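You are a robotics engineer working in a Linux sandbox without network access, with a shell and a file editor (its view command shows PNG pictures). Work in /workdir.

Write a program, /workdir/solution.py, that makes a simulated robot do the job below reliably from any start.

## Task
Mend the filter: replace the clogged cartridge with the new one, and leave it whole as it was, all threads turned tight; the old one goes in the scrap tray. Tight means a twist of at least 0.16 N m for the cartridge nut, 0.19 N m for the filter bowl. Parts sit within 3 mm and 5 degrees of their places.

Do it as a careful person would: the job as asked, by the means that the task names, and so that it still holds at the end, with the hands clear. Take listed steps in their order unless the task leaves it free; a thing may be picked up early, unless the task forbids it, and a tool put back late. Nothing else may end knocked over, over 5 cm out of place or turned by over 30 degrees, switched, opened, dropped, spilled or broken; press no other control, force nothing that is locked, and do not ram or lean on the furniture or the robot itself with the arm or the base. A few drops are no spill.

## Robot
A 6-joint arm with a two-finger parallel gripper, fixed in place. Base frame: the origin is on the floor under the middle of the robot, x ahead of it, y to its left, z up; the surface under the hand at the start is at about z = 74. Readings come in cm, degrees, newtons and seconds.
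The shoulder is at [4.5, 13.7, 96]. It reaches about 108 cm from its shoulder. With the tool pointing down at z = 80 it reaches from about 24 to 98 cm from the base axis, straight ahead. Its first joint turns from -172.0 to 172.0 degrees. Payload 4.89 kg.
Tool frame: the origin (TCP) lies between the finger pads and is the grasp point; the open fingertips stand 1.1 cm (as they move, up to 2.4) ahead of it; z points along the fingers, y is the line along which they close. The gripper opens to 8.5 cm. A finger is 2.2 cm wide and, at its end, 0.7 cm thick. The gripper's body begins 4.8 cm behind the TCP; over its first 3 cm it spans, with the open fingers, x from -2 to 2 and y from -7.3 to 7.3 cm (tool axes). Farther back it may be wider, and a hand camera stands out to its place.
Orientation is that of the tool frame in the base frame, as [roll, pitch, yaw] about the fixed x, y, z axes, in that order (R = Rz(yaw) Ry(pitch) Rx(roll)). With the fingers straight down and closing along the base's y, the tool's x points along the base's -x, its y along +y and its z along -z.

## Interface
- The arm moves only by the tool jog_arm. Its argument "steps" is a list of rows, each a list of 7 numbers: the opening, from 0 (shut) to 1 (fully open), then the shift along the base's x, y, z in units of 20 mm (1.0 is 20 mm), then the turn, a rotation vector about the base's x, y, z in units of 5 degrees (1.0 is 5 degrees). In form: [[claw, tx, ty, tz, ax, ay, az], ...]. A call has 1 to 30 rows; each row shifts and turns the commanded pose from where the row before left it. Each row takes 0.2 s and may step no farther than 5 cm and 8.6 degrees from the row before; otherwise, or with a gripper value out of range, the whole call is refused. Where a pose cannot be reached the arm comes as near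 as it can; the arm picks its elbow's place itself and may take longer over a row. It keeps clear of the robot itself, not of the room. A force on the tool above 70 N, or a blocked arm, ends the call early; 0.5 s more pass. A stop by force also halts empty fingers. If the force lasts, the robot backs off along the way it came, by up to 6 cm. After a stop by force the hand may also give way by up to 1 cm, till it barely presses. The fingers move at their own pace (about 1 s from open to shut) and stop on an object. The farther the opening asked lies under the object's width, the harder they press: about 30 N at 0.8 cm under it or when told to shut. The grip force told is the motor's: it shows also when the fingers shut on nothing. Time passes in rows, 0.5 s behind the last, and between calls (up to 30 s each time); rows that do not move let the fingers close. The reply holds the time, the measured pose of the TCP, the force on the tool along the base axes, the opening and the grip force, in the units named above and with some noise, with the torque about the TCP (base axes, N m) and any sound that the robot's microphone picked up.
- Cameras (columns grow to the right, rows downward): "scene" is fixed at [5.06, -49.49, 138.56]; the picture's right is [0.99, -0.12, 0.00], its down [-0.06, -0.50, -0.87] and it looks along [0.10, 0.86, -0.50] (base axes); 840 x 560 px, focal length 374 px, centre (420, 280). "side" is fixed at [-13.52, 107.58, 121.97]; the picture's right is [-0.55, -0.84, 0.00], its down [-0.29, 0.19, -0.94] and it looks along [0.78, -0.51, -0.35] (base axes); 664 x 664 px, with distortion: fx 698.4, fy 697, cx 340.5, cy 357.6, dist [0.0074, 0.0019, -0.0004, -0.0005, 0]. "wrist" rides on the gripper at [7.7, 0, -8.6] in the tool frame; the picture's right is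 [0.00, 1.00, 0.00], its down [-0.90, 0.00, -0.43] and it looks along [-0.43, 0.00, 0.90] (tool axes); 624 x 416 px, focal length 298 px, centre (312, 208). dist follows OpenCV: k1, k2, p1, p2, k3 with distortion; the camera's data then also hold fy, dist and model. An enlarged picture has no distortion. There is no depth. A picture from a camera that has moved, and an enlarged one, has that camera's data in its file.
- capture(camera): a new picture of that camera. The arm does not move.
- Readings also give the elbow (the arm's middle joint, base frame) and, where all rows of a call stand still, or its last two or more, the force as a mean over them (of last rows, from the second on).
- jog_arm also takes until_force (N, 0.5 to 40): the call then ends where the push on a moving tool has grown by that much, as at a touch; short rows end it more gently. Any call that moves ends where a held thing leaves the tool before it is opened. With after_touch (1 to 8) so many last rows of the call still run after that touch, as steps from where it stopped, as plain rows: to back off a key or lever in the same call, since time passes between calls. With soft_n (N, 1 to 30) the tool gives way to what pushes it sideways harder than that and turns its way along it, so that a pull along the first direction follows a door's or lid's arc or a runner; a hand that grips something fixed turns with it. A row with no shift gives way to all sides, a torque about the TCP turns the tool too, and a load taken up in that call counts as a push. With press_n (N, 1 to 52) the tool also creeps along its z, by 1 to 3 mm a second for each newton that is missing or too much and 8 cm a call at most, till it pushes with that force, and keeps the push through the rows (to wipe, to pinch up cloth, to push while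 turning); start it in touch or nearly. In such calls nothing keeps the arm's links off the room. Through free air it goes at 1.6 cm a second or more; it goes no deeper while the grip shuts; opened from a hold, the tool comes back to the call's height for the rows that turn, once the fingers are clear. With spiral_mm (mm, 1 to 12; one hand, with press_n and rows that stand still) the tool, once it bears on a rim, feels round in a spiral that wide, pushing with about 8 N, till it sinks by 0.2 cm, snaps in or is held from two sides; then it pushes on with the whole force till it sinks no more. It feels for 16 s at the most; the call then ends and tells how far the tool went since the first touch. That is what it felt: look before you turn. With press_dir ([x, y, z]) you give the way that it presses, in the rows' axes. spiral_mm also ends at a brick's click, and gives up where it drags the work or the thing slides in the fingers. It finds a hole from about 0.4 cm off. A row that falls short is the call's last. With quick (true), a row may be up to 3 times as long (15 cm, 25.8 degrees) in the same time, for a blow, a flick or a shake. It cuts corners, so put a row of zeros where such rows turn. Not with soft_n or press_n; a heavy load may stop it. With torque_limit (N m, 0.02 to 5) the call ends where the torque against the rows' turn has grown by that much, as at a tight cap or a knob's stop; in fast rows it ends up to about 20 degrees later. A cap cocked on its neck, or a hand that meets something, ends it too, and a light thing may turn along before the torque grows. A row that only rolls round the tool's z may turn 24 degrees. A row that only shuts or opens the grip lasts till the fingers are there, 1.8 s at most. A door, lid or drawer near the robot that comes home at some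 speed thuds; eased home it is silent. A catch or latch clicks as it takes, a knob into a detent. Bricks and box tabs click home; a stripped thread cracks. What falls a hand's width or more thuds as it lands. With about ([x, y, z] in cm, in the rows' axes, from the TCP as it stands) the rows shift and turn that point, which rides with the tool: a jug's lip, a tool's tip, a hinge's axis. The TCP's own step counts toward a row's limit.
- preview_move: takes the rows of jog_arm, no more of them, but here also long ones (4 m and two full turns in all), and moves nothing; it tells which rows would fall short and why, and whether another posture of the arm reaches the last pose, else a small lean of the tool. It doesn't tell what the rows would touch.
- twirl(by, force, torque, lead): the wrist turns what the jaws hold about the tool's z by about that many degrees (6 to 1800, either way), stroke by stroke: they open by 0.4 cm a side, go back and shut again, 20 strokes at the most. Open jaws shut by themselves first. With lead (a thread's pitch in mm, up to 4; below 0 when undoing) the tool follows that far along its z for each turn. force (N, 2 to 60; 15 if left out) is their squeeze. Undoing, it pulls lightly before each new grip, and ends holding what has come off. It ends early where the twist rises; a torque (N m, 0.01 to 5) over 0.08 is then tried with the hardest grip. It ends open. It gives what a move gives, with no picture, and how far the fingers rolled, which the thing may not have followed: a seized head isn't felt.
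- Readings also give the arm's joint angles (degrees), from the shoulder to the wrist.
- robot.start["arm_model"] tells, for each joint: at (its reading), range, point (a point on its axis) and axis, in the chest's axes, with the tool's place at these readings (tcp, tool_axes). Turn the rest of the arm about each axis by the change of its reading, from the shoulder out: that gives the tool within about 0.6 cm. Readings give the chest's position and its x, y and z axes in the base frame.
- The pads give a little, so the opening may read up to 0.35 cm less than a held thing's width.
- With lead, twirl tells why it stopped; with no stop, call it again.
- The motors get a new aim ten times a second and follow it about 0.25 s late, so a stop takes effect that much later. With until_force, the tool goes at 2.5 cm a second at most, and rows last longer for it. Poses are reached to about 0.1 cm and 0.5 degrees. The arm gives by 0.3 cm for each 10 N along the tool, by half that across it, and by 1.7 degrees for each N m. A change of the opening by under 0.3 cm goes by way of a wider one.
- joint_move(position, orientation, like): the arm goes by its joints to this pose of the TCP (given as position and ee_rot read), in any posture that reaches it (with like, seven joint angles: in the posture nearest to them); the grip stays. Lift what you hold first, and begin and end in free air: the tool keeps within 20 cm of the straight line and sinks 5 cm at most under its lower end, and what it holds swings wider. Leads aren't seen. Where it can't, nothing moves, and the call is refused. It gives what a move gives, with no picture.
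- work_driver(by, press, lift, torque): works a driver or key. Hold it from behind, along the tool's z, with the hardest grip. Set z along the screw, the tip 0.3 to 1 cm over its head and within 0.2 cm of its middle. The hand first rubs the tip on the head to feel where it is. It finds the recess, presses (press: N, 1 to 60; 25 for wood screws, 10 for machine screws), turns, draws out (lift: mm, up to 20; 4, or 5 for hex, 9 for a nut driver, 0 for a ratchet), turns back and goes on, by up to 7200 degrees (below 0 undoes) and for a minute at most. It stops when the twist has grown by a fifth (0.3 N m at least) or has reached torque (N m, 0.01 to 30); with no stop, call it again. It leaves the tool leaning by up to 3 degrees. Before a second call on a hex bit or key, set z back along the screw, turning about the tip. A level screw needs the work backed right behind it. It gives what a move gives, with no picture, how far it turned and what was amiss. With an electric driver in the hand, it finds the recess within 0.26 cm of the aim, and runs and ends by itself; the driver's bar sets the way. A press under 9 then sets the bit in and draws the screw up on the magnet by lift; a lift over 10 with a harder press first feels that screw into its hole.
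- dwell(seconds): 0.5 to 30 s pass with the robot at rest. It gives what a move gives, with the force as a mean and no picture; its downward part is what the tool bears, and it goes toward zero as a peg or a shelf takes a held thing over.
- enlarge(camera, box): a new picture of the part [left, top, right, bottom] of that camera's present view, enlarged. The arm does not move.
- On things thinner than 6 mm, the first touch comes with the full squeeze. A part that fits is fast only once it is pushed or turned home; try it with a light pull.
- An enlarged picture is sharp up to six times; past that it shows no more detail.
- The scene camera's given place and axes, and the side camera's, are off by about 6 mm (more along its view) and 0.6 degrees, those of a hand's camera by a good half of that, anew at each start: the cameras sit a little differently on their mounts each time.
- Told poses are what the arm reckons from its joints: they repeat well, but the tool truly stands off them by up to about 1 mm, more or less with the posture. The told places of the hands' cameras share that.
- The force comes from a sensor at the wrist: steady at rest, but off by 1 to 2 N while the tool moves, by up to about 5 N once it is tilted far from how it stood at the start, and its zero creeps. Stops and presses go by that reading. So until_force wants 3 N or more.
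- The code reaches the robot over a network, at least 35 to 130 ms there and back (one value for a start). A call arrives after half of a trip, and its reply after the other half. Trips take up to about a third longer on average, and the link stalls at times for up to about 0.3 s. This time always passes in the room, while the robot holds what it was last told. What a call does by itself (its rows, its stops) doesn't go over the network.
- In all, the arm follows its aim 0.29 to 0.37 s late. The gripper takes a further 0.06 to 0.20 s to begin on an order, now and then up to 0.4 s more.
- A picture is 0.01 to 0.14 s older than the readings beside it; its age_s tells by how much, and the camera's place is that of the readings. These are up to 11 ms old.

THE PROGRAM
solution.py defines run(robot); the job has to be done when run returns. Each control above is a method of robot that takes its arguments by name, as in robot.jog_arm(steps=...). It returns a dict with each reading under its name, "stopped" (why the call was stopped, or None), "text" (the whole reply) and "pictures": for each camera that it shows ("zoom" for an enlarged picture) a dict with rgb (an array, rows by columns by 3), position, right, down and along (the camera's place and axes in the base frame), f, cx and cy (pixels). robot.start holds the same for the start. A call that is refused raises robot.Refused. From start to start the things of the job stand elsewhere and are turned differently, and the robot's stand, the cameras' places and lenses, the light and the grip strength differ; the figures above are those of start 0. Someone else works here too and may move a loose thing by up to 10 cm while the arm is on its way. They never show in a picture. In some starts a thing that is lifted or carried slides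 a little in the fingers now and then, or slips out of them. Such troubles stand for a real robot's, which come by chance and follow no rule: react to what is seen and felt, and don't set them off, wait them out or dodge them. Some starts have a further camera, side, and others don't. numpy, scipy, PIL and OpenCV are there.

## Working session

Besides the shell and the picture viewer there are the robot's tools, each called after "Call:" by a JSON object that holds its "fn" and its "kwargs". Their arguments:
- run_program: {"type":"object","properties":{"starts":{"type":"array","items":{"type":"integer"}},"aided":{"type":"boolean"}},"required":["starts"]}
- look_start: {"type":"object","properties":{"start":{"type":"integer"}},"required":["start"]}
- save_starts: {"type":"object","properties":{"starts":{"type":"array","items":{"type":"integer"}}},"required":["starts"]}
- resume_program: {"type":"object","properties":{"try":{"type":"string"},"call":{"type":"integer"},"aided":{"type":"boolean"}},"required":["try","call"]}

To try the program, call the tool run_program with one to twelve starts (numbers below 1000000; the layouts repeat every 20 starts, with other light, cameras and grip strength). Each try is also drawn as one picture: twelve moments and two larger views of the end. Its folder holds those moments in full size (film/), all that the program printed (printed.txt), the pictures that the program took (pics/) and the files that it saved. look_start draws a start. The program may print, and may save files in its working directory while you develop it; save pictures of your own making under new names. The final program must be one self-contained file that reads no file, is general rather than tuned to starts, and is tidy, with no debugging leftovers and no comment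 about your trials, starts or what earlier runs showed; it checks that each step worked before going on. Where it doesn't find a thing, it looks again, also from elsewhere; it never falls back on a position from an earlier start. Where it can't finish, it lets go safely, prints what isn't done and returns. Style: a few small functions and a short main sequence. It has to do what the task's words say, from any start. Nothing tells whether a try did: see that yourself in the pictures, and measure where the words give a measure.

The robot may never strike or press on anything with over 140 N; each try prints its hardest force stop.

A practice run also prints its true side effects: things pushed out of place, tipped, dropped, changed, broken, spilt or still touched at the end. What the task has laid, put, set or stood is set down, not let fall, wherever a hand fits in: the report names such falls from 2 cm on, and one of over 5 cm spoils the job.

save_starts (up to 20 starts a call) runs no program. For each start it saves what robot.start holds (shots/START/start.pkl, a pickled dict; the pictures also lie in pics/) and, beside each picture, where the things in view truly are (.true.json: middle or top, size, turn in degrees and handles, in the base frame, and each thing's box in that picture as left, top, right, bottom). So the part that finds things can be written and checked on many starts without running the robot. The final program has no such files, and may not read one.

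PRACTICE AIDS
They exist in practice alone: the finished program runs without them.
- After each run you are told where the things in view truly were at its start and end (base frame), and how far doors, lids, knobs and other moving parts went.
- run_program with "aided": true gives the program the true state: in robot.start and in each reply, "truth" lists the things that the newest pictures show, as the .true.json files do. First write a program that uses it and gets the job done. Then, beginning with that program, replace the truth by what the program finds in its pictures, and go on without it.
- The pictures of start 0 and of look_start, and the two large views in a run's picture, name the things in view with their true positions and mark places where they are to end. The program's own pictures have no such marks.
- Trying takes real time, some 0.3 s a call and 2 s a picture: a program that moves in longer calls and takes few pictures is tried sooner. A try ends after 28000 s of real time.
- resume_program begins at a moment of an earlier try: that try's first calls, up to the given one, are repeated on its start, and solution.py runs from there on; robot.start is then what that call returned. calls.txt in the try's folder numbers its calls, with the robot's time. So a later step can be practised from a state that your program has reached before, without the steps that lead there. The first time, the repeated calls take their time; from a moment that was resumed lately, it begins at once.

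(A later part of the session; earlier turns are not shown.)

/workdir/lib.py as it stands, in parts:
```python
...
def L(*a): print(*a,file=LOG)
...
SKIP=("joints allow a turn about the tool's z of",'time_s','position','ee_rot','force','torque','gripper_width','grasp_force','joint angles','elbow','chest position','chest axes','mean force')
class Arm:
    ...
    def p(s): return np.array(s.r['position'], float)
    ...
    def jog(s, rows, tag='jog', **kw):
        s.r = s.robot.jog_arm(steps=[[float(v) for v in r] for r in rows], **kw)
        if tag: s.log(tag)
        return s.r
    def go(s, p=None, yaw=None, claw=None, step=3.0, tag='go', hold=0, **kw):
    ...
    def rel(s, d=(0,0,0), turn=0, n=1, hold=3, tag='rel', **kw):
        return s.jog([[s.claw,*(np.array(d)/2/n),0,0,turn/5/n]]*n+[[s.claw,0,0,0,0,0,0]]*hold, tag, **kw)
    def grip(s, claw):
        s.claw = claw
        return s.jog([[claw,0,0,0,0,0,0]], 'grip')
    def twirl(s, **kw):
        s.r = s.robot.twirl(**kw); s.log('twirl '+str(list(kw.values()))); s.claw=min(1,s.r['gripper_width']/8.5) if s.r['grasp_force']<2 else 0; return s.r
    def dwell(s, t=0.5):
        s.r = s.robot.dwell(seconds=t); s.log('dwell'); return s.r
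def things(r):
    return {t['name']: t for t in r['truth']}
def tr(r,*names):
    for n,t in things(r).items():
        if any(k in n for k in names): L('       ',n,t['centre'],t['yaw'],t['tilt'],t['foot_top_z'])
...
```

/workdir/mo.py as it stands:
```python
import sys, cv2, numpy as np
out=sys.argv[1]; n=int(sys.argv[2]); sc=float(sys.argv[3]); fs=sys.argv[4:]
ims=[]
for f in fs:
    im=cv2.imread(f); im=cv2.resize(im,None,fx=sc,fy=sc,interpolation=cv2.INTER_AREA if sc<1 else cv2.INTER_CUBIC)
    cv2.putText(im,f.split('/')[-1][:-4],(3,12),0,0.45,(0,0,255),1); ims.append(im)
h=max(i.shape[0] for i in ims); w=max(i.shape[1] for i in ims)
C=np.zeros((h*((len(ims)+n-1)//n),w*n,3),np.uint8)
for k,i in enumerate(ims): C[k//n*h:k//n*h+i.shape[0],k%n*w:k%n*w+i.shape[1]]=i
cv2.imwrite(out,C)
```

```bash
cd /workdir; cat runs/007*/log.txt | grep -v -e '^back' | sed 's/, /,/g'
```

```text
go t4.0 p[62.94,55.95,95.98] lean-0.2,0.1 yaw45.0 F[-0.2,0.1,-0.2] Tz0.01 w8.53 g0
go t6.0 p[62.88,55.89,83.78] lean0.3,-0.0 yaw45.0 F[0.8,-0.7,0.2] Tz0.0 w7.05 g0
grip t7.4 p[62.99,55.79,83.86] lean0.4,-0.1 yaw44.9 F[1.6,-2.6,0.8] Tz0.01 w5.57 g25
grip t8.8 p[62.9,55.9,83.78] lean0.4,-0.1 yaw44.9 F[0.4,-1.1,-0.0] Tz-0.01 w7.08 g0
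go t12.2 p[62.94,55.75,83.77] lean-0.1,0.2 yaw-44.8 F[0.3,-0.1,0.1] Tz0.0 w7.08 g0
grip t14.3 p[63.04,55.82,83.83] lean0.1,0.4 yaw-44.8 F[1.2,1.3,-0.2] Tz-0.02 w5.39 g30
grip t15.8 p[63.01,55.71,83.81] lean0.1,0.4 yaw-44.8 F[0.5,-0.0,-0.4] Tz0.0 w7.05 g0
go t18.9 p[63.0,55.86,83.79] lean-0.1,0.1 yaw-125.0 F[0.5,-0.1,0.1] Tz-0.01 w7.05 g0
grip t21.0 p[63.04,55.84,83.82] lean-0.1,0.1 yaw-125.0 F[1.0,-0.5,0.4] Tz0.0 w5.48 g29
grip t22.4 p[63.04,55.84,83.82] lean-0.1,0.1 yaw-125.0 F[0.3,-0.2,0.3] Tz0.0 w7.08 g0
F [63.04 55.84]
go t23.8 p[63.04,55.84,83.82] lean0.0,-0.0 yaw-115.4 F[0.4,-1.1,-1.0] Tz-0.01 w7.08 g0
grip t25.4 p[63.04,55.84,83.84] lean-0.1,0.0 yaw-115.4 F[0.5,-0.9,-0.3] Tz-0.01 w5.51 g25
turn t31.2 p[63.02,55.8,83.94] lean0.3,-0.1 yaw34.5 F[0.1,-0.5,2.7] Tz-0.04 w5.51 g26
        filter bowl [62.9,55.9,81.9] 105.0 0 [77.5,86.3]
turn t36.6 p[63.02,55.81,84.01] lean-0.0,0.1 yaw184.6 F[-0.4,-1.4,4.7] Tz-0.06 w5.51 g25
        filter bowl [62.9,55.9,82.0] -105.0 0 [77.6,86.4]
pull t38.2 p[63.02,55.81,84.02] lean0.1,0.1 yaw184.6 F[3.1,-0.4,-0.8] Tz-0.03 w5.51 g26
        filter bowl [62.9,55.9,82.0] -105.0 0 [77.6,86.4]
grip t41.8 p[63.02,55.81,84.02] lean0.1,0.1 yaw184.6 F[-0.2,-0.4,0.1] Tz-0.01 w7.05 g0
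go t48.7 p[62.99,55.85,83.73] lean0.0,-0.2 yaw-52.3 F[0.4,-0.3,-0.6] Tz-0.01 w7.05 g0
go t51.3 p[62.99,55.86,83.73] lean-0.2,-0.0 yaw-115.1 F[0.0,-0.9,0.0] Tz0.0 w7.05 g0
grip t52.7 p[63.05,55.85,83.8] lean-0.1,-0.0 yaw-115.1 F[1.6,-1.7,0.8] Tz0.0 w5.57 g24
turn t58.1 p[63.0,55.81,83.87] lean0.3,-0.0 yaw35.1 F[-0.2,-3.2,3.0] Tz-0.05 w5.57 g25
        filter bowl [62.9,55.9,82.1] 45.0 0 [77.7,86.5]
turn t63.5 p[63.03,55.82,83.97] lean0.1,0.1 yaw184.8 F[3.0,-0.7,3.3] Tz-0.05 w5.57 g25
        filter bowl [62.9,55.9,82.2] -165.0 0 [77.8,86.6]
pull t65.1 p[63.03,55.82,83.97] lean0.1,0.1 yaw184.8 F[4.1,0.1,-2.3] Tz-0.04 w5.57 g24
        filter bowl [62.9,55.9,82.2] -165.0 0 [77.8,86.6]
grip t68.5 p[63.03,55.82,83.97] lean0.1,0.1 yaw184.9 F[0.5,-0.4,0.0] Tz-0.01 w7.05 g0
go t75.3 p[63.02,55.85,83.78] lean0.5,-0.3 yaw-52.1 F[-0.3,-0.4,0.2] Tz-0.01 w7.05 g0
go t77.9 p[63.03,55.85,83.76] lean0.0,-0.4 yaw-115.2 F[0.4,-0.6,0.0] Tz0.01 w7.05 g0
grip t80.0 p[63.03,55.85,83.78] lean0.0,-0.4 yaw-115.2 F[0.4,-0.4,-0.1] Tz0.0 w5.45 g29
turn t85.4 p[63.03,55.82,83.88] lean0.4,0.4 yaw34.6 F[-0.4,-4.0,2.9] Tz-0.04 w5.45 g29
        filter bowl [62.9,55.9,82.2] -15.0 0 [77.8,86.6]
turn t90.8 p[63.04,55.83,83.97] lean-0.2,-0.2 yaw184.8 F[2.7,-0.8,4.5] Tz-0.05 w5.45 g29
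        filter bowl [62.9,55.9,82.3] 135.0 0 [77.9,86.7]
pull t92.3 p[63.04,55.83,83.97] lean-0.2,-0.2 yaw184.8 F[3.7,-0.2,-1.2] Tz-0.05 w5.45 g29
        filter bowl [62.9,55.9,82.3] 135.0 0 [77.9,86.7]
grip t95.8 p[63.04,55.83,83.97] lean-0.2,-0.2 yaw184.8 F[0.3,-0.6,-0.6] Tz-0.01 w7.05 g0
go t102.5 p[62.98,55.87,84.06] lean-0.0,-0.1 yaw-52.4 F[0.3,0.4,0.0] Tz-0.01 w7.05 g0
go t105.1 p[63.0,55.87,84.17] lean-0.1,0.0 yaw-115.4 F[0.3,0.3,-0.3] Tz-0.01 w7.05 g0
grip t107.2 p[63.05,55.85,84.21] lean-0.0,0.0 yaw-115.4 F[0.9,-0.2,1.4] Tz-0.01 w5.51 g30
turn t112.6 p[63.03,55.82,84.28] lean0.2,-0.1 yaw34.2 F[0.5,-0.7,1.9] Tz-0.05 w5.51 g29
        filter bowl [62.9,55.9,82.4] -75.0 0 [78.0,86.8]
turn t118.0 p[63.05,55.86,84.3] lean0.1,0.1 yaw184.3 F[0.6,-1.4,3.6] Tz-0.03 w5.51 g30
        filter bowl [62.9,55.9,82.4] 75.0 0 [78.0,86.8]
pull t119.6 p[63.02,55.86,84.42] lean0.1,0.1 yaw184.2 F[0.3,-1.4,-1.4] Tz-0.02 w5.51 g29
        filter bowl [62.9,55.9,82.5] 75.0 0 [78.1,86.9]
go t122.2 p[62.97,55.87,97.09] lean0.1,0.1 yaw184.2 F[0.7,-0.2,-1.9] Tz-0.01 w5.51 g30
        filter bowl [62.9,55.9,95.2] 75.0 0 [90.8,99.6]
go t126.6 p[47.5,51.54,96.82] lean0.3,0.1 yaw45.5 F[0.5,-0.3,-0.7] Tz0.0 w5.51 g30
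go t129.0 p[47.47,51.63,81.45] lean0.2,0.1 yaw45.5 F[0.3,-0.5,0.1] Tz0.01 w5.51 g30
        filter bowl [47.4,51.7,79.6] -64.0 0 [75.2,84.0]
touch t132.5 p[47.48,51.61,80.29] lean0.2,0.1 yaw45.5 F[0.1,0.6,0.4] Tz0.01 w5.51 g29 stopped in row 14: the force on the tool changed by as much as was asked; the commanded pose now lies on the row's line,as far along as the tool got
        filter bowl [47.4,51.7,78.4] -64.0 0 [74.0,82.8]
grip t133.9 p[47.48,51.61,80.29] lean0.2,0.1 yaw45.5 F[-0.0,0.3,0.2] Tz0.0 w7.51 g0
go t135.5 p[47.45,51.64,92.05] lean0.3,0.1 yaw45.5 F[0.2,-0.2,-0.4] Tz-0.01 w7.51 g0
        filter bowl [47.4,51.7,78.4] -64.0 0 [74.0,82.8]
go t137.5 p[63.05,55.79,91.89] lean-0.4,0.1 yaw45.0 F[0.3,0.2,0.4] Tz0.0 w4.23 g0
go t139.3 p[63.11,55.83,85.51] lean0.3,-0.0 yaw45.0 F[0.8,-0.8,0.9] Tz0.0 w4.23 g0
go t144.6 p[63.1,55.85,85.54] lean0.2,0.1 yaw-115.3 F[0.3,-0.6,0.0] Tz-0.01 w4.23 g0
grip t147.3 p[63.06,55.87,85.55] lean0.2,0.0 yaw-115.3 F[-1.2,-0.8,0.2] Tz-0.04 w2.44 g30
turn t152.7 p[63.01,55.81,85.57] lean-0.5,-0.2 yaw34.4 F[-4.1,-3.4,-0.4] Tz-0.02 w2.44 g29
        cartridge nut [62.9,55.9,83.8] 105.0 0 [82.9,84.7]
turn t158.1 p[63.06,55.84,85.6] lean0.2,-0.2 yaw184.5 F[-2.2,-3.0,1.4] Tz-0.02 w2.44 g29
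        cartridge nut [62.9,55.9,83.9] -104.0 0 [83.0,84.8]
pull t159.7 p[63.06,55.83,85.6] lean0.3,-0.1 yaw184.4 F[0.1,0.1,-5.3] Tz0.0 w2.44 g29
        cartridge nut [62.9,55.9,83.9] -104.0 0 [83.0,84.8]
grip t162.7 p[63.08,55.81,85.52] lean0.3,-0.1 yaw184.4 F[0.5,-0.0,-0.3] Tz0.01 w4.03 g0
go t169.4 p[63.15,55.84,85.52] lean0.2,-0.3 yaw-51.9 F[0.4,-0.8,-0.3] Tz0.0 w4.03 g0
go t172.1 p[63.15,55.86,85.58] lean-0.1,-0.2 yaw-115.3 F[0.6,-0.6,-1.0] Tz0.0 w4.03 g0
grip t174.3 p[63.07,55.9,85.61] lean-0.1,-0.2 yaw-115.3 F[-1.0,-0.5,0.9] Tz-0.03 w2.44 g29
turn t179.7 p[62.96,55.8,85.66] lean0.1,-0.2 yaw34.9 F[-4.2,-2.7,4.1] Tz-0.02 w2.44 g29
        cartridge nut [62.9,55.9,83.9] 46.0 0 [83.0,84.8]
turn t185.4 p[63.11,55.83,85.68] lean-0.2,-0.0 yaw184.9 F[0.4,-1.0,2.6] Tz-0.03 w2.44 g29
        cartridge nut [62.9,55.9,84.0] -163.0 0 [83.1,84.9]
pull t186.9 p[63.11,55.83,85.68] lean-0.2,0.2 yaw184.8 F[1.5,-0.6,-3.9] Tz-0.02 w2.44 g29
        cartridge nut [62.9,55.9,84.0] -163.0 0 [83.1,84.9]
grip t189.9 p[63.11,55.83,85.59] lean-0.2,0.2 yaw184.8 F[0.6,-0.8,-0.2] Tz0.0 w4.03 g0
go t196.7 p[63.11,55.87,85.56] lean0.1,0.1 yaw-52.2 F[0.8,-0.8,0.0] Tz-0.01 w4.03 g0
go t199.3 p[63.1,55.87,85.56] lean0.0,0.1 yaw-115.3 F[0.3,-0.4,0.4] Tz0.0 w4.03 g0
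grip t201.6 p[63.06,55.9,85.56] lean-0.0,0.1 yaw-115.3 F[-1.7,-0.7,0.6] Tz0.0 w2.44 g30
turn t207.0 p[62.98,55.78,85.63] lean-0.1,-0.2 yaw34.3 F[-4.5,-2.8,1.7] Tz-0.03 w2.44 g29
        cartridge nut [62.9,55.9,84.0] -14.0 0 [83.1,84.9]
turn t212.4 p[63.09,55.86,85.64] lean0.2,-0.3 yaw184.5 F[-1.8,-0.8,1.4] Tz-0.03 w2.44 g29
        cartridge nut [62.9,55.9,84.0] 137.0 0 [83.1,84.9]
pull t214.0 p[63.09,55.86,85.64] lean0.1,-0.3 yaw184.5 F[-0.8,-0.6,-4.9] Tz-0.03 w2.44 g29
        cartridge nut [62.9,55.9,84.0] 137.0 0 [83.1,84.9]
grip t217.0 p[63.1,55.84,85.54] lean0.1,-0.3 yaw184.5 F[-0.0,-0.9,0.4] Tz-0.01 w4.0 g0
go t223.8 p[63.12,55.87,85.85] lean-0.1,-0.3 yaw-52.2 F[0.3,0.3,-0.9] Tz-0.01 w4.0 g0
go t226.3 p[63.11,55.87,85.95] lean-0.0,0.0 yaw-115.3 F[1.1,-0.3,-0.1] Tz-0.01 w4.0 g0
grip t228.6 p[63.07,55.9,85.96] lean-0.1,-0.0 yaw-115.3 F[0.8,-0.4,-0.1] Tz-0.05 w2.44 g29
turn t234.0 p[62.95,55.77,86.0] lean-0.2,-0.3 yaw35.1 F[-6.4,-3.7,3.2] Tz-0.02 w2.44 g30
        cartridge nut [62.9,55.9,84.1] -72.0 0 [83.2,85.0]
turn t239.4 p[63.11,55.83,86.01] lean0.0,-0.1 yaw184.6 F[0.4,-1.0,2.2] Tz-0.02 w2.44 g29
        cartridge nut [62.9,55.9,84.1] 78.0 0 [83.2,85.0]
pull t241.0 p[63.11,55.84,86.02] lean0.0,-0.1 yaw184.5 F[1.6,-0.1,-4.5] Tz-0.03 w2.44 g29
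        cartridge nut [62.9,55.9,84.1] 78.0 0 [83.2,85.0]
grip t244.0 p[63.13,55.85,85.92] lean0.0,-0.0 yaw184.5 F[0.5,-0.6,0.5] Tz0.01 w4.03 g0
go t250.8 p[63.14,55.86,85.96] lean0.0,-0.2 yaw-51.9 F[1.2,0.0,-0.4] Tz0.0 w4.03 g0
go t253.4 p[63.13,55.87,85.96] lean-0.2,-0.0 yaw-115.1 F[0.4,-0.4,-0.2] Tz-0.01 w4.03 g0
grip t255.7 p[63.08,55.89,85.97] lean-0.4,-0.1 yaw-115.1 F[0.0,-0.0,-0.4] Tz-0.02 w2.44 g29
turn t261.1 p[62.97,55.81,86.01] lean0.3,-0.3 yaw35.0 F[-4.3,-3.6,3.1] Tz0.0 w2.44 g29
        cartridge nut [62.9,55.9,84.2] -132.0 0 [83.3,85.1]
turn t266.5 p[63.09,55.83,86.05] lean0.1,0.0 yaw184.9 F[0.0,-1.4,2.0] Tz-0.03 w2.44 g30
        cartridge nut [62.9,55.9,84.2] 18.0 0 [83.3,85.1]
pull t268.1 p[63.09,55.83,86.05] lean0.1,-0.1 yaw184.9 F[1.2,-0.5,-4.7] Tz-0.02 w2.44 g29
        cartridge nut [62.9,55.9,84.2] 18.0 0 [83.3,85.1]
grip t271.1 p[63.09,55.82,85.95] lean0.1,0.0 yaw184.9 F[0.7,-0.6,0.1] Tz-0.01 w4.03 g0
go t277.9 p[63.14,55.87,85.97] lean0.1,-0.1 yaw-52.2 F[0.4,-0.5,0.4] Tz0.0 w4.03 g0
go t280.4 p[63.14,55.88,85.98] lean-0.0,-0.1 yaw-115.3 F[1.3,-0.1,-0.9] Tz0.0 w4.03 g0
grip t282.5 p[63.09,55.92,86.0] lean-0.2,0.1 yaw-115.3 F[0.2,0.2,-0.2] Tz-0.01 w2.44 g30
turn t287.9 p[62.96,55.78,86.02] lean-0.1,-0.2 yaw34.9 F[-6.4,-3.0,3.5] Tz-0.03 w2.44 g28
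        cartridge nut [62.9,55.9,84.3] 169.0 0 [83.4,85.2]
turn t293.3 p[63.13,55.84,86.08] lean0.0,-0.1 yaw184.9 F[-0.6,-0.3,2.7] Tz-0.04 w2.44 g29
        cartridge nut [62.9,55.9,84.3] -41.0 0 [83.4,85.2]
pull t294.9 p[63.13,55.84,86.08] lean0.0,-0.1 yaw184.8 F[0.2,0.1,-3.8] Tz0.02 w2.44 g29
        cartridge nut [62.9,55.9,84.3] -41.0 0 [83.4,85.2]
grip t297.9 p[63.11,55.83,85.99] lean0.0,-0.1 yaw184.8 F[-0.1,-0.4,-0.1] Tz0.0 w4.03 g0
go t304.7 p[63.11,55.88,85.96] lean-0.2,-0.4 yaw-52.3 F[0.5,-0.5,-0.5] Tz0.0 w4.03 g0
go t307.3 p[63.11,55.9,85.94] lean-0.4,-0.0 yaw-115.4 F[-0.2,-0.9,0.0] Tz-0.01 w4.03 g0
grip t309.4 p[63.08,55.91,85.95] lean-0.5,0.1 yaw-115.3 F[-0.2,-0.3,0.0] Tz0.02 w2.41 g29
turn t314.8 p[62.94,55.77,85.99] lean0.1,-0.3 yaw34.7 F[-7.5,-3.0,2.6] Tz0.01 w2.41 g30
        cartridge nut [62.9,55.9,84.3] 109.0 0 [83.4,85.2]
turn t320.2 p[63.12,55.85,86.02] lean-0.0,0.1 yaw184.5 F[-1.8,-3.9,1.8] Tz-0.01 w2.41 g29
        cartridge nut [62.9,55.9,84.4] -101.0 0 [83.5,85.3]
pull t321.8 p[63.12,55.85,86.02] lean-0.1,0.1 yaw184.5 F[1.1,-0.2,-5.0] Tz0.0 w2.41 g29
        cartridge nut [62.9,55.9,84.4] -101.0 0 [83.5,85.3]
grip t324.8 p[63.11,55.84,85.93] lean-0.1,0.1 yaw184.5 F[0.6,0.3,-0.2] Tz0.01 w4.0 g0
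go t331.6 p[63.15,55.92,85.97] lean0.0,-0.2 yaw-52.2 F[0.6,-0.1,-0.2] Tz0.0 w4.0 g0
go t334.2 p[63.13,55.93,85.97] lean-0.2,-0.0 yaw-115.4 F[0.2,-1.1,0.0] Tz0.0 w4.0 g0
grip t336.3 p[63.09,55.94,86.0] lean-0.2,0.2 yaw-115.4 F[0.0,0.8,0.5] Tz-0.02 w2.41 g29
turn t341.6 p[62.95,55.79,86.0] lean0.1,-0.3 yaw34.4 F[-4.6,-3.1,2.2] Tz-0.01 w2.41 g29
        cartridge nut [63.0,55.9,84.4] 49.0 0 [83.5,85.3]
turn t347.0 p[63.16,55.83,85.99] lean0.1,0.0 yaw184.9 F[0.6,-0.6,2.3] Tz-0.01 w2.41 g29
        cartridge nut [62.9,55.9,84.4] -161.0 0 [83.5,85.3]
pull t348.6 p[63.1,55.83,86.21] lean0.0,-0.0 yaw184.6 F[1.4,-0.5,-0.6] Tz-0.02 w2.41 g29
        cartridge nut [62.9,55.9,84.6] -161.0 0 [83.7,85.5]
go t350.3 p[63.1,55.88,92.03] lean0.0,-0.0 yaw184.6 F[0.3,-0.2,-0.6] Tz-0.01 w2.41 g29
        cartridge nut [62.9,55.9,90.4] -161.0 0 [89.5,91.3]
go t354.7 p[71.57,47.45,92.09] lean0.1,-0.1 yaw45.2 F[1.3,-0.5,-0.4] Tz-0.01 w2.41 g30
go t356.9 p[71.51,47.34,77.51] lean0.1,-0.1 yaw45.2 F[1.0,-0.5,0.1] Tz0.02 w2.41 g29
        cartridge nut [71.5,47.5,75.9] 60.0 0 [75.0,76.8]
touch t360.4 p[71.53,47.32,76.48] lean0.1,-0.1 yaw45.2 F[0.4,-0.2,0.9] Tz0.01 w2.41 g29 stopped in row 14: the force on the tool changed by as much as was asked; the commanded pose now lies on the row's line,as far along as the tool got
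        cartridge nut [71.5,47.5,74.9] 60.0 0 [74.0,75.8]
grip t361.8 p[71.53,47.32,76.48] lean0.1,-0.1 yaw45.2 F[0.3,-0.2,0.4] Tz0.0 w4.52 g0
go t363.4 p[71.53,47.32,86.98] lean0.1,0.0 yaw45.2 F[0.4,-0.9,-0.4] Tz-0.02 w4.52 g0
        cartridge nut [71.5,47.5,74.9] 60.0 0 [74.0,75.8]
go t365.2 p[63.0,55.84,92.04] lean0.2,-0.1 yaw44.7 F[0.5,-0.8,0.3] Tz-0.02 w5.51 g0
go t367.4 p[63.02,55.86,81.93] lean-0.4,-0.0 yaw45.2 F[0.4,-0.9,0.7] Tz0.01 w5.51 g0
grip t369.6 p[63.02,55.86,81.96] lean-0.4,-0.0 yaw45.2 F[0.7,-0.6,0.8] Tz0.01 w3.39 g26
go t372.2 p[63.06,55.87,92.98] lean-0.4,-0.0 yaw45.2 F[0.4,0.3,-0.6] Tz-0.02 w3.36 g25
        clogged cartridge [62.9,55.9,91.2] -52.0 0 [88.4,93.9]
go t374.6 p[52.23,76.41,92.97] lean0.3,0.0 yaw47.7 F[0.8,-0.1,-0.8] Tz-0.01 w3.36 g25
go t376.8 p[52.27,76.42,80.03] lean0.3,0.0 yaw47.7 F[0.6,-0.1,0.2] Tz0.01 w3.36 g25
        clogged cartridge [52.2,76.4,78.2] -50.0 1 [75.5,81.0]
touch t380.0 p[52.29,76.42,79.0] lean0.3,0.0 yaw47.7 F[1.0,-0.4,0.9] Tz0.01 w3.36 g25 stopped in row 13: the force on the tool changed by as much as was asked; the commanded pose now lies on the row's line,as far along as the tool got
        clogged cartridge [52.2,76.4,77.2] -50.0 1 [74.4,79.9]
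grip t381.4 p[52.28,76.42,79.0] lean0.3,0.0 yaw48.0 F[0.4,-0.8,0.8] Tz0.01 w5.37 g0
go t383.0 p[52.31,76.44,87.99] lean0.3,0.1 yaw48.0 F[0.6,-0.6,-1.1] Tz-0.02 w5.37 g0
        clogged cartridge [52.2,76.4,77.1] -50.0 0 [74.4,79.9]
go t385.4 p[63.07,55.85,91.95] lean-0.1,0.1 yaw45.0 F[0.9,-0.4,-0.7] Tz-0.02 w8.53 g0
```

```bash
cd /workdir; ls runs/007*/pics | grep png; tail -3 runs/007*/calls.txt; python3 mo.py m.png 3 0.85 $(ls runs/007*/pics/*wrist.png | grep -v 000_ | sed -n '1p;3,5p')  $(ls runs/007*/pics/*zoom.png | tail -2)
```

```text
000_scene.png
000_side.png
000_wrist.png
066_wrist.png
067_zoom.png
069_wrist.png
154_wrist.png
155_zoom.png
159_wrist.png
167_wrist.png
168_zoom.png
130 385.4 s jog_arm
131 385.5 s capture
132 385.6 s enlarge
```

View /workdir/m.png

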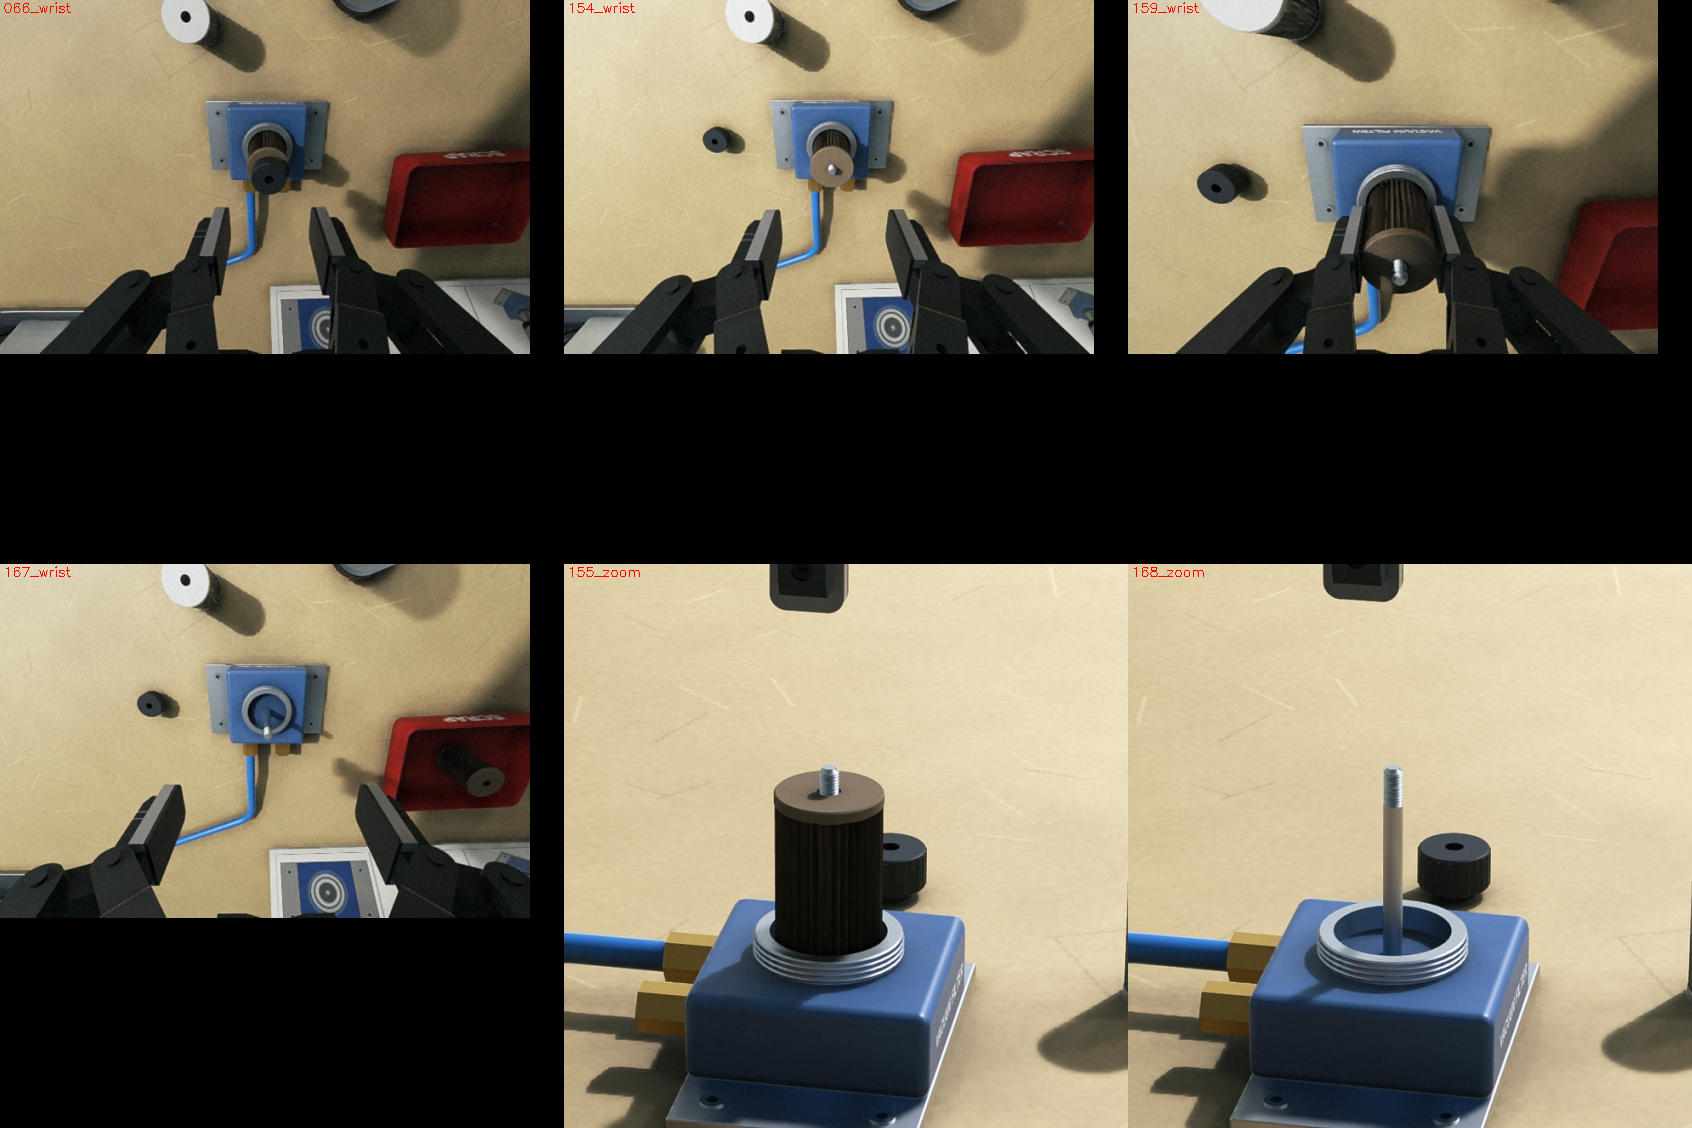

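```bash
cd /workdir; cat >> lib.py <<'E'
def screw(a, xy, w, pitch, name, lim):
    y0=a.r['joint angles'][0]
    for k in range(10):
        r=a.rel([0,0,-pitch/360*232],turn=-232,n=29,hold=1,tag='turn',torque_limit=lim); tr(a.r,name)
        if r['stopped']: return
        a.claw=min(1,(w+1.5)/8.5); a.jog([[a.claw,0,0,0,0,0,0]],None)
        z=a.p[2]
        a.jog([[a.claw,0,0,0,0,0,23.2/5]]*10,None)
        a.claw=(w-0.9)/8.5; a.jog([[a.claw,0,0,0,0,0,0]],None)
E
cat > e6.py <<'E'
def run(robot):
    a = Arm(robot)
    F = np.array([63.04,55.84]); off=F-[62.9,55.9]
    C=np.array([59.7,44.3])+off
    a.go([*C,92],135)
    a.go([*C,78.6],135,claw=0.7,hold=1); a.grip(2.6/8.5); tr(a.r,'new'); a.grip(0.6)
    a.rel(turn=-90,n=5); a.grip(2.6/8.5); tr(a.r,'new')
    robot.capture(camera='wrist')
    a.go([*C,91]); a.go([*F,91],45); a.go([*F,89],45,hold=1); tr(a.r,'new')
    robot.capture(camera='wrist')
    a.rel([0,0,-7.5],n=30,hold=0,until_force=5,tag='touch'); tr(a.r,'new')
    a.grip(0.6); a.rel([0,0,10],n=5); tr(a.r,'new')
    N=np.array([71.53,47.32])
    a.go([*N,92],135); a.go([*N,76.55],135,claw=0.5,hold=1); a.grip(1.6/8.5); tr(a.r,'nut'); a.grip(0.5)
    a.rel(turn=-90,n=5); a.grip(1.6/8.5); tr(a.r,'nut')
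    robot.capture(camera='wrist')
    a.go([*N,89]); a.go([*F,89],160); a.go([*F,87],160,hold=1); tr(a.r,'nut')
    a.rel([0,0,-1.5],n=15,hold=0,until_force=4,tag='touch'); tr(a.r,'nut')
    a.rel([0,0,-0.1])
    screw(a,F,2.5,0.1,'nut',0.2)
    a.dwell()
E
cat lib.py e6.py > solution.py
```

```text
(no output)
```

Call:
{"fn": "resume_program", "kwargs": {"try": "007_start0", "call": 130, "aided": true}}

```text
start 0: the program ran to its end; ended at 564 s after 64 calls; force stops 0; side effects: vf nut is still touched; picture: runs/008_start0/film.png
truly, at the start (base frame, cm): new cartridge middle [59.7, 44.3, 76.7], turned 164.0 degrees; cartridge nut middle [62.9, 55.9, 83.8], turned -45.0 degrees; filter bowl middle [62.9, 55.9, 81.8], turned -45.0 degrees; clogged cartridge middle [62.9, 55.9, 80.1], turned -45.0 degrees; scrap top [52.3, 76.4, 74.4], turned -42.0 degrees
truly, at the end (base frame, cm): new cartridge middle [63.0, 55.9, 80.1], turned 164.0 degrees; cartridge nut middle [62.9, 55.9, 83.8], turned 161.0 degrees; filter bowl middle [47.4, 51.7, 78.4], turned -64.0 degrees; clogged cartridge middle [52.2, 76.4, 77.1], turned -50.0 degrees; scrap top [52.3, 76.4, 74.4], turned -42.0 degrees; scrap tray middle [52.3, 76.4, 75.7], turned -42.0 degrees; leaflet middle [69.6, 93.4, 87.3], turned -43.0 degrees
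```

```bash
cd /workdir; cat runs/008*/log.txt | grep -v -e '^go' | sed 's/, /,/g'
```

```text
grip t392.8 p[59.8,44.22,78.57] lean0.1,-0.2 yaw134.9 F[1.2,-0.5,-0.1] Tz0.0 w3.39 g27
        new cartridge [59.7,44.3,76.8] 164.0 0 [74.0,79.5]
grip t394.2 p[59.8,44.22,78.57] lean0.1,-0.2 yaw134.9 F[1.0,-0.6,-0.3] Tz0.0 w5.08 g0
rel t396.6 p[59.79,44.22,78.57] lean-0.1,0.0 yaw45.0 F[0.5,-0.8,0.2] Tz0.0 w5.08 g0
grip t398.9 p[59.79,44.22,78.57] lean-0.1,0.0 yaw45.0 F[0.7,-1.3,0.2] Tz0.0 w3.39 g26
        new cartridge [59.7,44.3,76.8] 164.0 0 [74.0,79.5]
        new cartridge [63.0,55.8,87.2] 164.0 0 [84.4,89.9]
touch t411.0 p[63.1,55.87,81.99] lean-0.1,0.0 yaw45.0 F[0.8,-1.9,0.1] Tz0.0 w3.39 g26 stopped in row 30: the force on the tool changed by as much as was asked; the commanded pose now lies on the row's line,as far along as the tool got
        new cartridge [63.0,55.9,80.2] 164.0 0 [77.4,82.9]
grip t412.4 p[63.11,55.87,81.99] lean-0.1,0.0 yaw45.0 F[0.8,-2.0,-0.2] Tz0.0 w5.08 g0
rel t414.8 p[63.13,55.87,91.97] lean-0.1,0.0 yaw45.0 F[0.4,-0.7,-0.2] Tz-0.01 w5.08 g0
        new cartridge [63.0,55.9,80.1] 164.0 0 [77.4,82.9]
grip t422.2 p[71.56,47.35,76.56] lean0.4,0.4 yaw134.7 F[0.4,-0.4,0.7] Tz0.01 w2.41 g29
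        cartridge nut [71.5,47.4,74.9] 60.0 0 [74.0,75.8]
grip t423.6 p[71.56,47.35,76.56] lean0.4,0.4 yaw134.7 F[0.4,-0.4,0.4] Tz0.01 w4.21 g0
rel t426.0 p[71.55,47.33,76.56] lean0.1,-0.0 yaw44.9 F[0.8,-0.9,-0.2] Tz0.01 w4.21 g0
grip t428.3 p[71.55,47.33,76.56] lean0.1,-0.0 yaw45.0 F[0.8,-1.0,-0.0] Tz0.0 w2.41 g29
        cartridge nut [71.5,47.4,74.9] 60.0 1 [74.0,75.8]
        cartridge nut [62.9,55.9,85.4] 175.0 0 [84.5,86.3]
touch t438.2 p[63.07,55.8,86.03] lean-0.2,-0.2 yaw160.2 F[0.6,-0.9,-0.8] Tz0.01 w2.41 g29 stopped in row 12: the force on the tool changed by as much as was asked; the commanded pose now lies on the row's line,as far along as the tool got
        cartridge nut [62.9,55.9,84.4] 175.0 0 [83.5,85.3]
rel t439.8 p[63.08,55.8,86.03] lean-0.2,-0.2 yaw160.2 F[0.1,-0.6,1.3] Tz0.03 w2.41 g29
turn t446.6 p[63.0,55.87,85.97] lean0.3,0.3 yaw-72.0 F[0.0,-1.2,0.2] Tz0.03 w2.41 g29
        cartridge nut [62.9,55.9,84.3] -57.0 0 [83.4,85.2]
turn t459.6 p[63.02,55.87,85.92] lean0.3,0.2 yaw-71.8 F[1.6,0.1,-0.5] Tz0.02 w2.49 g29
        cartridge nut [62.9,55.9,84.3] 71.0 0 [83.4,85.2]
turn t472.1 p[63.03,55.8,85.91] lean0.5,0.2 yaw-71.7 F[0.3,0.2,-1.2] Tz0.03 w2.49 g25
        cartridge nut [62.9,55.9,84.2] -160.0 0 [83.3,85.1]
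turn t486.0 p[63.03,55.82,85.89] lean0.1,-0.1 yaw-71.8 F[0.7,-0.9,-0.8] Tz-0.01 w2.44 g29
        cartridge nut [62.9,55.9,84.1] -32.0 0 [83.2,85.0]
turn t500.1 p[63.03,55.84,85.89] lean0.4,-0.1 yaw-71.8 F[0.0,-0.3,-0.6] Tz0.03 w2.44 g30
        cartridge nut [62.9,55.9,84.1] 96.0 0 [83.2,85.0]
turn t514.2 p[63.03,55.83,85.88] lean0.5,0.1 yaw-71.7 F[0.5,-0.2,-0.4] Tz0.0 w2.49 g29
        cartridge nut [62.9,55.9,84.0] -136.0 0 [83.1,84.9]
turn t527.5 p[63.01,55.81,85.94] lean0.5,0.1 yaw-71.6 F[1.3,-0.3,-1.0] Tz0.03 w2.49 g25
        cartridge nut [62.9,55.9,83.9] -8.0 0 [83.0,84.8]
turn t540.6 p[63.02,55.8,85.94] lean0.3,0.2 yaw-71.9 F[-0.4,-2.0,-0.1] Tz0.01 w2.44 g29
        cartridge nut [62.9,55.9,83.9] 121.0 0 [83.0,84.8]
turn t553.9 p[63.02,55.82,85.91] lean0.5,0.1 yaw-71.8 F[1.3,-0.6,-0.7] Tz0.04 w2.44 g29
        cartridge nut [62.9,55.9,83.8] -111.0 0 [82.9,84.7]
turn t562.9 p[63.05,55.82,85.94] lean-0.3,0.2 yaw71.1 F[1.4,0.2,-1.0] Tz-0.17 w2.49 g25 stopped in row 12: the torque grew by the amount asked; the commanded pose is now the measured one
        cartridge nut [62.9,55.9,83.8] 161.0 0 [82.9,84.7]
dwell t564.0 p[63.05,55.82,85.94] lean-0.3,0.2 yaw71.6 F[1.0,0.6,-0.6] Tz-0.06 w2.49 g25
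```

```bash
cd /workdir; tail -4 runs/008*/calls.txt; cat > e7.py <<'E'
def run(robot):
    a = Arm(robot); a.claw=1.6/8.5
    a.rel(turn=-64,n=8,tag=None)
    for i in range(40):
        r=a.rel(turn=-2,hold=2,tag=None); t=things(r)['cartridge nut']
        L(round(a.yaw,1),r['torque'][2],t['yaw'],r['gripper_width'],[l for l in r['text'].split('\n') if l.split(':')[0] not in SKIP])
E
cat lib.py e7.py > solution.py
```

```text
191 558.1 s jog_arm
192 559.7 s jog_arm
193 562.9 s jog_arm
194 564.0 s dwell
```

Call:
{"fn": "resume_program", "kwargs": {"try": "008_start0", "call": 192, "aided": true}}

```text
start 0: the program ran to its end; ended at 618 s after 41 calls; force stops 0; side effects: vf nut is still touched; picture: runs/009_start0/film.png
truly, at the start (base frame, cm): new cartridge middle [59.7, 44.3, 76.7], turned 164.0 degrees; cartridge nut middle [62.9, 55.9, 83.8], turned -45.0 degrees; filter bowl middle [62.9, 55.9, 81.8], turned -45.0 degrees; clogged cartridge middle [62.9, 55.9, 80.1], turned -45.0 degrees; scrap top [52.3, 76.4, 74.4], turned -42.0 degrees
truly, at the end (base frame, cm): new cartridge middle [63.0, 55.9, 80.1], turned 163.0 degrees; cartridge nut middle [62.9, 55.9, 83.8], turned 143.0 degrees; filter bowl middle [47.4, 51.7, 78.4], turned -64.0 degrees; clogged cartridge middle [52.2, 76.4, 77.1], turned -50.0 degrees; scrap top [52.3, 76.4, 74.4], turned -42.0 degrees; scrap tray middle [52.3, 76.4, 75.7], turned -42.0 degrees; leaflet middle [69.6, 93.4, 87.3], turned -43.0 degrees
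```

```bash
cd /workdir; cat runs/009*/log.txt | tr '\n' '|' | sed 's/ \[\]//g'
```

```text
94.4 0.05 -179.0 2.49|92.4 0.06 179.0 2.49|90.2 0.07 177.0 2.49|88.3 0.07 175.0 2.49|86.4 0.07 173.0 2.49|84.5 0.08 171.0 2.49|82.3 0.08 169.0 2.49|80.4 0.09 167.0 2.49|78.5 0.1 166.0 2.49|76.5 0.13 164.0 2.49|74.4 0.14 162.0 2.49|72.6 0.13 160.0 2.49|70.3 0.17 158.0 2.49|68.5 0.14 158.0 2.49|66.5 0.1 157.0 2.49|64.5 0.16 157.0 2.49|62.6 0.13 157.0 2.49|60.5 0.12 157.0 2.49|58.4 0.13 156.0 2.49|56.5 0.1 156.0 2.44|54.5 0.08 156.0 2.44|52.4 0.1 156.0 2.44|50.7 0.19 156.0 2.41|48.4 0.21 154.0 2.41|46.6 0.19 153.0 2.44|44.8 0.27 152.0 2.44|42.6 0.24 150.0 2.44|40.8 0.3 149.0 2.44|38.6 0.2 147.0 2.44|36.9 0.36 146.0 2.44|34.7 0.21 145.0 2.44|32.5 0.26 144.0 2.49|30.8 0.29 144.0 2.49|28.6 0.2 144.0 2.49|26.5 0.26 143.0 2.49|24.6 0.19 143.0 2.49|22.7 0.2 143.0 2.49|20.3 0.17 143.0 2.49|18.5 0.12 143.0 2.49|16.6 0.13 143.0 2.49|
```

```bash
cd /workdir; cat > e7.py <<'E'
def run(robot):
    a = Arm(robot); a.claw=1.6/8.5
    for tq in (0.25,0.25,0.35,0.5,0.8):
        a.twirl(by=200,force=30,torque=tq,lead=1); tr(a.r,'nut')
        L(a.r['text'].split('chest axes')[1])
E
cat lib.py e7.py > solution.py
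```

```text
(no output)
```

Call:
{"fn": "resume_program", "kwargs": {"try": "008_start0", "call": 192, "aided": true}}

```text
start 0: the program ran to its end; ended at 652 s after 5 calls; force stops 0; side effects: none; picture: runs/010_start0/film.png
truly, at the start (base frame, cm): new cartridge middle [59.7, 44.3, 76.7], turned 164.0 degrees; cartridge nut middle [62.9, 55.9, 83.8], turned -45.0 degrees; filter bowl middle [62.9, 55.9, 81.8], turned -45.0 degrees; clogged cartridge middle [62.9, 55.9, 80.1], turned -45.0 degrees; scrap top [52.3, 76.4, 74.4], turned -42.0 degrees
truly, at the end (base frame, cm): new cartridge middle [63.0, 55.9, 80.1], turned 164.0 degrees; cartridge nut middle [62.9, 55.9, 83.8], turned 141.0 degrees; filter bowl middle [47.4, 51.7, 78.4], turned -64.0 degrees; clogged cartridge middle [52.2, 76.4, 77.1], turned -50.0 degrees; scrap top [52.3, 76.4, 74.4], turned -42.0 degrees; scrap tray middle [52.3, 76.4, 75.7], turned -42.0 degrees; leaflet middle [69.6, 93.4, 87.3], turned -43.0 degrees
```

```bash
cd /workdir; cat runs/010*/log.txt | grep -v '^:'
```

```text
twirl [200, 30, 0.25, 1] t574.6 p[63.06, 55.86, 85.99] lean-0.2,-0.2 yaw46.6 F[0.5, 0.3, -1.0] Tz0.0 w3.77 g0 fingers rolled: 78.0 strokes: 3 stopped: the twist at the wrist rose to the torque asked for
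        cartridge nut [62.9, 55.9, 83.8] 150.0 0 [82.9, 84.7]
fingers rolled: 78.0
strokes: 3
stopped: the twist at the wrist rose to the torque asked for
twirl [200, 30, 0.25, 1] t587.5 p[63.06, 55.86, 86.0] lean-0.2,-0.2 yaw43.3 F[0.8, 0.5, -0.8] Tz0.01 w3.77 g0 fingers rolled: 0.0 strokes: 2 stopped: the twist at the wrist rose to the torque asked for
        cartridge nut [62.9, 55.9, 83.8] 148.0 0 [82.9, 84.7]
fingers rolled: 0.0
strokes: 2
stopped: the twist at the wrist rose to the torque asked for
twirl [200, 30, 0.35, 1] t600.8 p[63.07, 55.86, 86.0] lean-0.2,-0.3 yaw37.6 F[-0.0, -0.5, -0.5] Tz0.01 w3.77 g0 fingers rolled: 0.0 strokes: 2 stopped: the twist at the wrist rose to the torque asked for
        cartridge nut [62.9, 55.9, 83.8] 145.0 0 [82.9, 84.7]
fingers rolled: 0.0
strokes: 2
stopped: the twist at the wrist rose to the torque asked for
twirl [200, 30, 0.5, 1] t621.6 p[63.07, 55.85, 86.0] lean-0.3,-0.2 yaw18.0 F[1.3, -0.5, -1.0] Tz0.0 w3.68 g0 fingers rolled: 200.0 strokes: 3
        cartridge nut [62.9, 55.9, 83.8] 143.0 0 [82.9, 84.7]
fingers rolled: 200.0
strokes: 3
twirl [200, 30, 0.8, 1] t651.9 p[63.03, 55.83, 86.03] lean-0.6,-0.3 yaw22.5 F[1.4, 0.1, -0.2] Tz0.0 w3.8 g0 fingers rolled: 159.0 strokes: 4 stopped: it turns too hard, or the strokes slip, at about 0.55 N m
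        cartridge nut [62.9, 55.9, 83.8] 141.0 0 [82.9, 84.7]
fingers rolled: 159.0
strokes: 4
stopped: it turns too hard, or the strokes slip, at about 0.55 N m
```

```bash
cd /workdir; cat > e8.py <<'E'
def run(robot):
    a = Arm(robot)
    F = np.array([63.04,55.84]); B=np.array([47.48,51.61])
    a.rel([0,0,10],n=4)
    a.go([*B,92],135,claw=1); robot.capture(camera='wrist'); a.go([*B,80.3],135,claw=0.85,hold=1); a.grip(4.6/8.5); tr(a.r,'bowl'); a.grip(0.8)
    a.rel(turn=-90,n=5); a.grip(4.6/8.5); tr(a.r,'bowl')
    robot.capture(camera='wrist')
    a.go([*B,94]); a.go([*F,94],160); a.go([*F,86],160,hold=1,step=1); tr(a.r,'bowl')
    robot.capture(camera='wrist')
    a.rel([0,0,-2.5],n=25,hold=0,until_force=4,tag='touch'); tr(a.r,'bowl')
    a.rel([0,0,-0.1])
    screw(a,F,5.5,0.2,'bowl',0.1)
    for tq in (0.3,0.4,0.6):
        a.twirl(by=200,force=30,torque=tq,lead=2); tr(a.r,'bowl')
E
cat lib.py e8.py > solution.py
```

```text
(no output)
```

Call:
{"fn": "resume_program", "kwargs": {"try": "010_start0", "call": 193, "aided": true}}

```text
start 0: the program ran to its end; ended at 711 s after 35 calls; force stops 0; side effects: none; picture: runs/011_start0/film.png
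truly, at the start (base frame, cm): new cartridge middle [59.7, 44.3, 76.7], turned 164.0 degrees; cartridge nut middle [62.9, 55.9, 83.8], turned -45.0 degrees; filter bowl middle [62.9, 55.9, 81.8], turned -45.0 degrees; clogged cartridge middle [62.9, 55.9, 80.1], turned -45.0 degrees; scrap top [52.3, 76.4, 74.4], turned -42.0 degrees
truly, at the end (base frame, cm): new cartridge middle [63.0, 55.9, 80.1], turned 164.0 degrees; cartridge nut middle [62.9, 55.9, 83.8], turned 150.0 degrees; filter bowl middle [62.9, 55.9, 81.8], turned 54.0 degrees; clogged cartridge middle [52.2, 76.4, 77.1], turned -50.0 degrees; scrap top [52.3, 76.4, 74.4], turned -42.0 degrees; scrap tray middle [52.3, 76.4, 75.7], turned -42.0 degrees; leaflet middle [69.6, 93.4, 87.3], turned -43.0 degrees
```

```bash
cd /workdir; cat runs/011*/log.txt | grep -v -e '^go' | sed 's/, /,/g'
```

```text
rel t576.8 p[63.04,55.85,96.01] lean-0.2,-0.2 yaw46.6 F[0.5,-0.0,-1.4] Tz-0.01 w3.77 g0
grip t583.5 p[47.51,51.56,80.27] lean-0.0,-0.1 yaw134.9 F[0.6,0.4,-1.0] Tz0.0 w5.51 g26
        filter bowl [47.3,51.6,78.4] -64.0 0 [74.0,82.8]
grip t584.9 p[47.51,51.56,80.27] lean-0.0,-0.1 yaw134.9 F[0.7,0.2,-1.0] Tz0.0 w6.84 g0
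rel t587.3 p[47.5,51.55,80.26] lean-0.1,0.1 yaw45.0 F[0.9,0.2,-0.9] Tz0.01 w6.84 g0
grip t589.3 p[47.49,51.56,80.28] lean-0.1,0.1 yaw45.0 F[1.3,0.3,-0.8] Tz0.01 w5.51 g29
        filter bowl [47.4,51.6,78.4] -64.0 0 [74.0,82.8]
        filter bowl [63.0,55.9,84.1] 51.0 1 [79.7,88.5]
touch t602.5 p[63.04,55.81,84.3] lean-0.0,0.2 yaw160.0 F[0.4,1.2,-0.1] Tz0.03 w5.51 g29 stopped in row 21: the force on the tool changed by as much as was asked; the commanded pose now lies on the row's line,as far along as the tool got
        filter bowl [62.9,55.9,82.4] 51.0 0 [78.0,86.8]
rel t604.1 p[63.04,55.81,84.3] lean-0.0,0.2 yaw160.0 F[0.3,0.9,2.1] Tz0.01 w5.51 g30
turn t614.1 p[63.04,55.83,84.21] lean-0.0,0.1 yaw-71.9 F[-2.2,-0.9,1.0] Tz0.06 w5.51 g29
        filter bowl [62.9,55.9,82.3] 179.0 0 [77.9,86.7]
turn t626.5 p[63.01,55.9,84.07] lean0.1,0.4 yaw-71.9 F[-2.1,2.1,-0.7] Tz0.06 w5.51 g24
        filter bowl [62.9,55.9,82.2] -53.0 0 [77.8,86.6]
turn t642.7 p[63.01,55.88,84.13] lean-0.1,0.1 yaw-72.0 F[-0.7,3.0,-1.0] Tz0.04 w5.51 g24
        filter bowl [62.9,55.9,82.0] 75.0 0 [77.6,86.4]
turn t658.3 p[63.01,55.88,84.05] lean0.1,0.1 yaw-71.9 F[-2.4,1.4,-0.5] Tz0.04 w5.51 g24
        filter bowl [62.9,55.9,81.9] -157.0 0 [77.5,86.3]
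turn t670.7 p[62.93,55.81,84.15] lean0.1,-0.3 yaw29.3 F[-0.3,0.5,-1.5] Tz-0.1 w5.51 g24 stopped in row 18: the torque grew by the amount asked; the commanded pose is now the measured one
        filter bowl [62.9,55.9,81.8] 73.0 0 [77.4,86.2]
twirl [200,30,0.3,2] t683.8 p[62.93,55.83,84.16] lean-0.0,-0.3 yaw16.6 F[1.0,0.3,-1.1] Tz0.0 w6.96 g0 fingers rolled: 7.0 strokes: 2 stopped: the twist at the wrist rose to the torque asked for
        filter bowl [62.9,55.9,81.8] 58.0 0 [77.4,86.2]
twirl [200,30,0.4,2] t697.3 p[62.97,55.86,84.22] lean0.0,-0.1 yaw5.0 F[1.1,0.3,-1.1] Tz0.0 w6.87 g0 fingers rolled: 0.0 strokes: 2 stopped: the twist at the wrist rose to the torque asked for
        filter bowl [62.9,55.9,81.8] 52.0 0 [77.4,86.2]
twirl [200,30,0.6,2] t710.8 p[62.94,55.85,84.28] lean0.1,-0.1 yaw-6.9 F[-0.2,-0.8,-1.1] Tz0.0 w6.84 g0 fingers rolled: 11.0 strokes: 2 stopped: the twist at the wrist rose to the torque asked for
        filter bowl [62.9,55.9,81.8] 54.0 0 [77.4,86.2]
```

```bash
cd /workdir; tail -5 runs/011*/calls.txt; cat > e7.py <<'E'
def run(robot):
    a = Arm(robot); a.claw=0
    for i in range(24):
        r=a.rel(turn=-2,hold=2,tag=None); t=things(r)['filter bowl']
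        L(round(a.yaw,1),r['torque'][2],t['yaw'],r['gripper_width'],r['grasp_force'],[l for l in r['text'].split('\n') if l.split(':')[0] not in SKIP])
        if r['torque'][2]>0.8: break
    a.grip(0.85); tr(a.r,'bowl')
E
cat lib.py e7.py > solution.py
```

```text
224 664.1 s jog_arm
225 670.7 s jog_arm
226 683.8 s twirl
227 697.3 s twirl
228 710.8 s twirl
```

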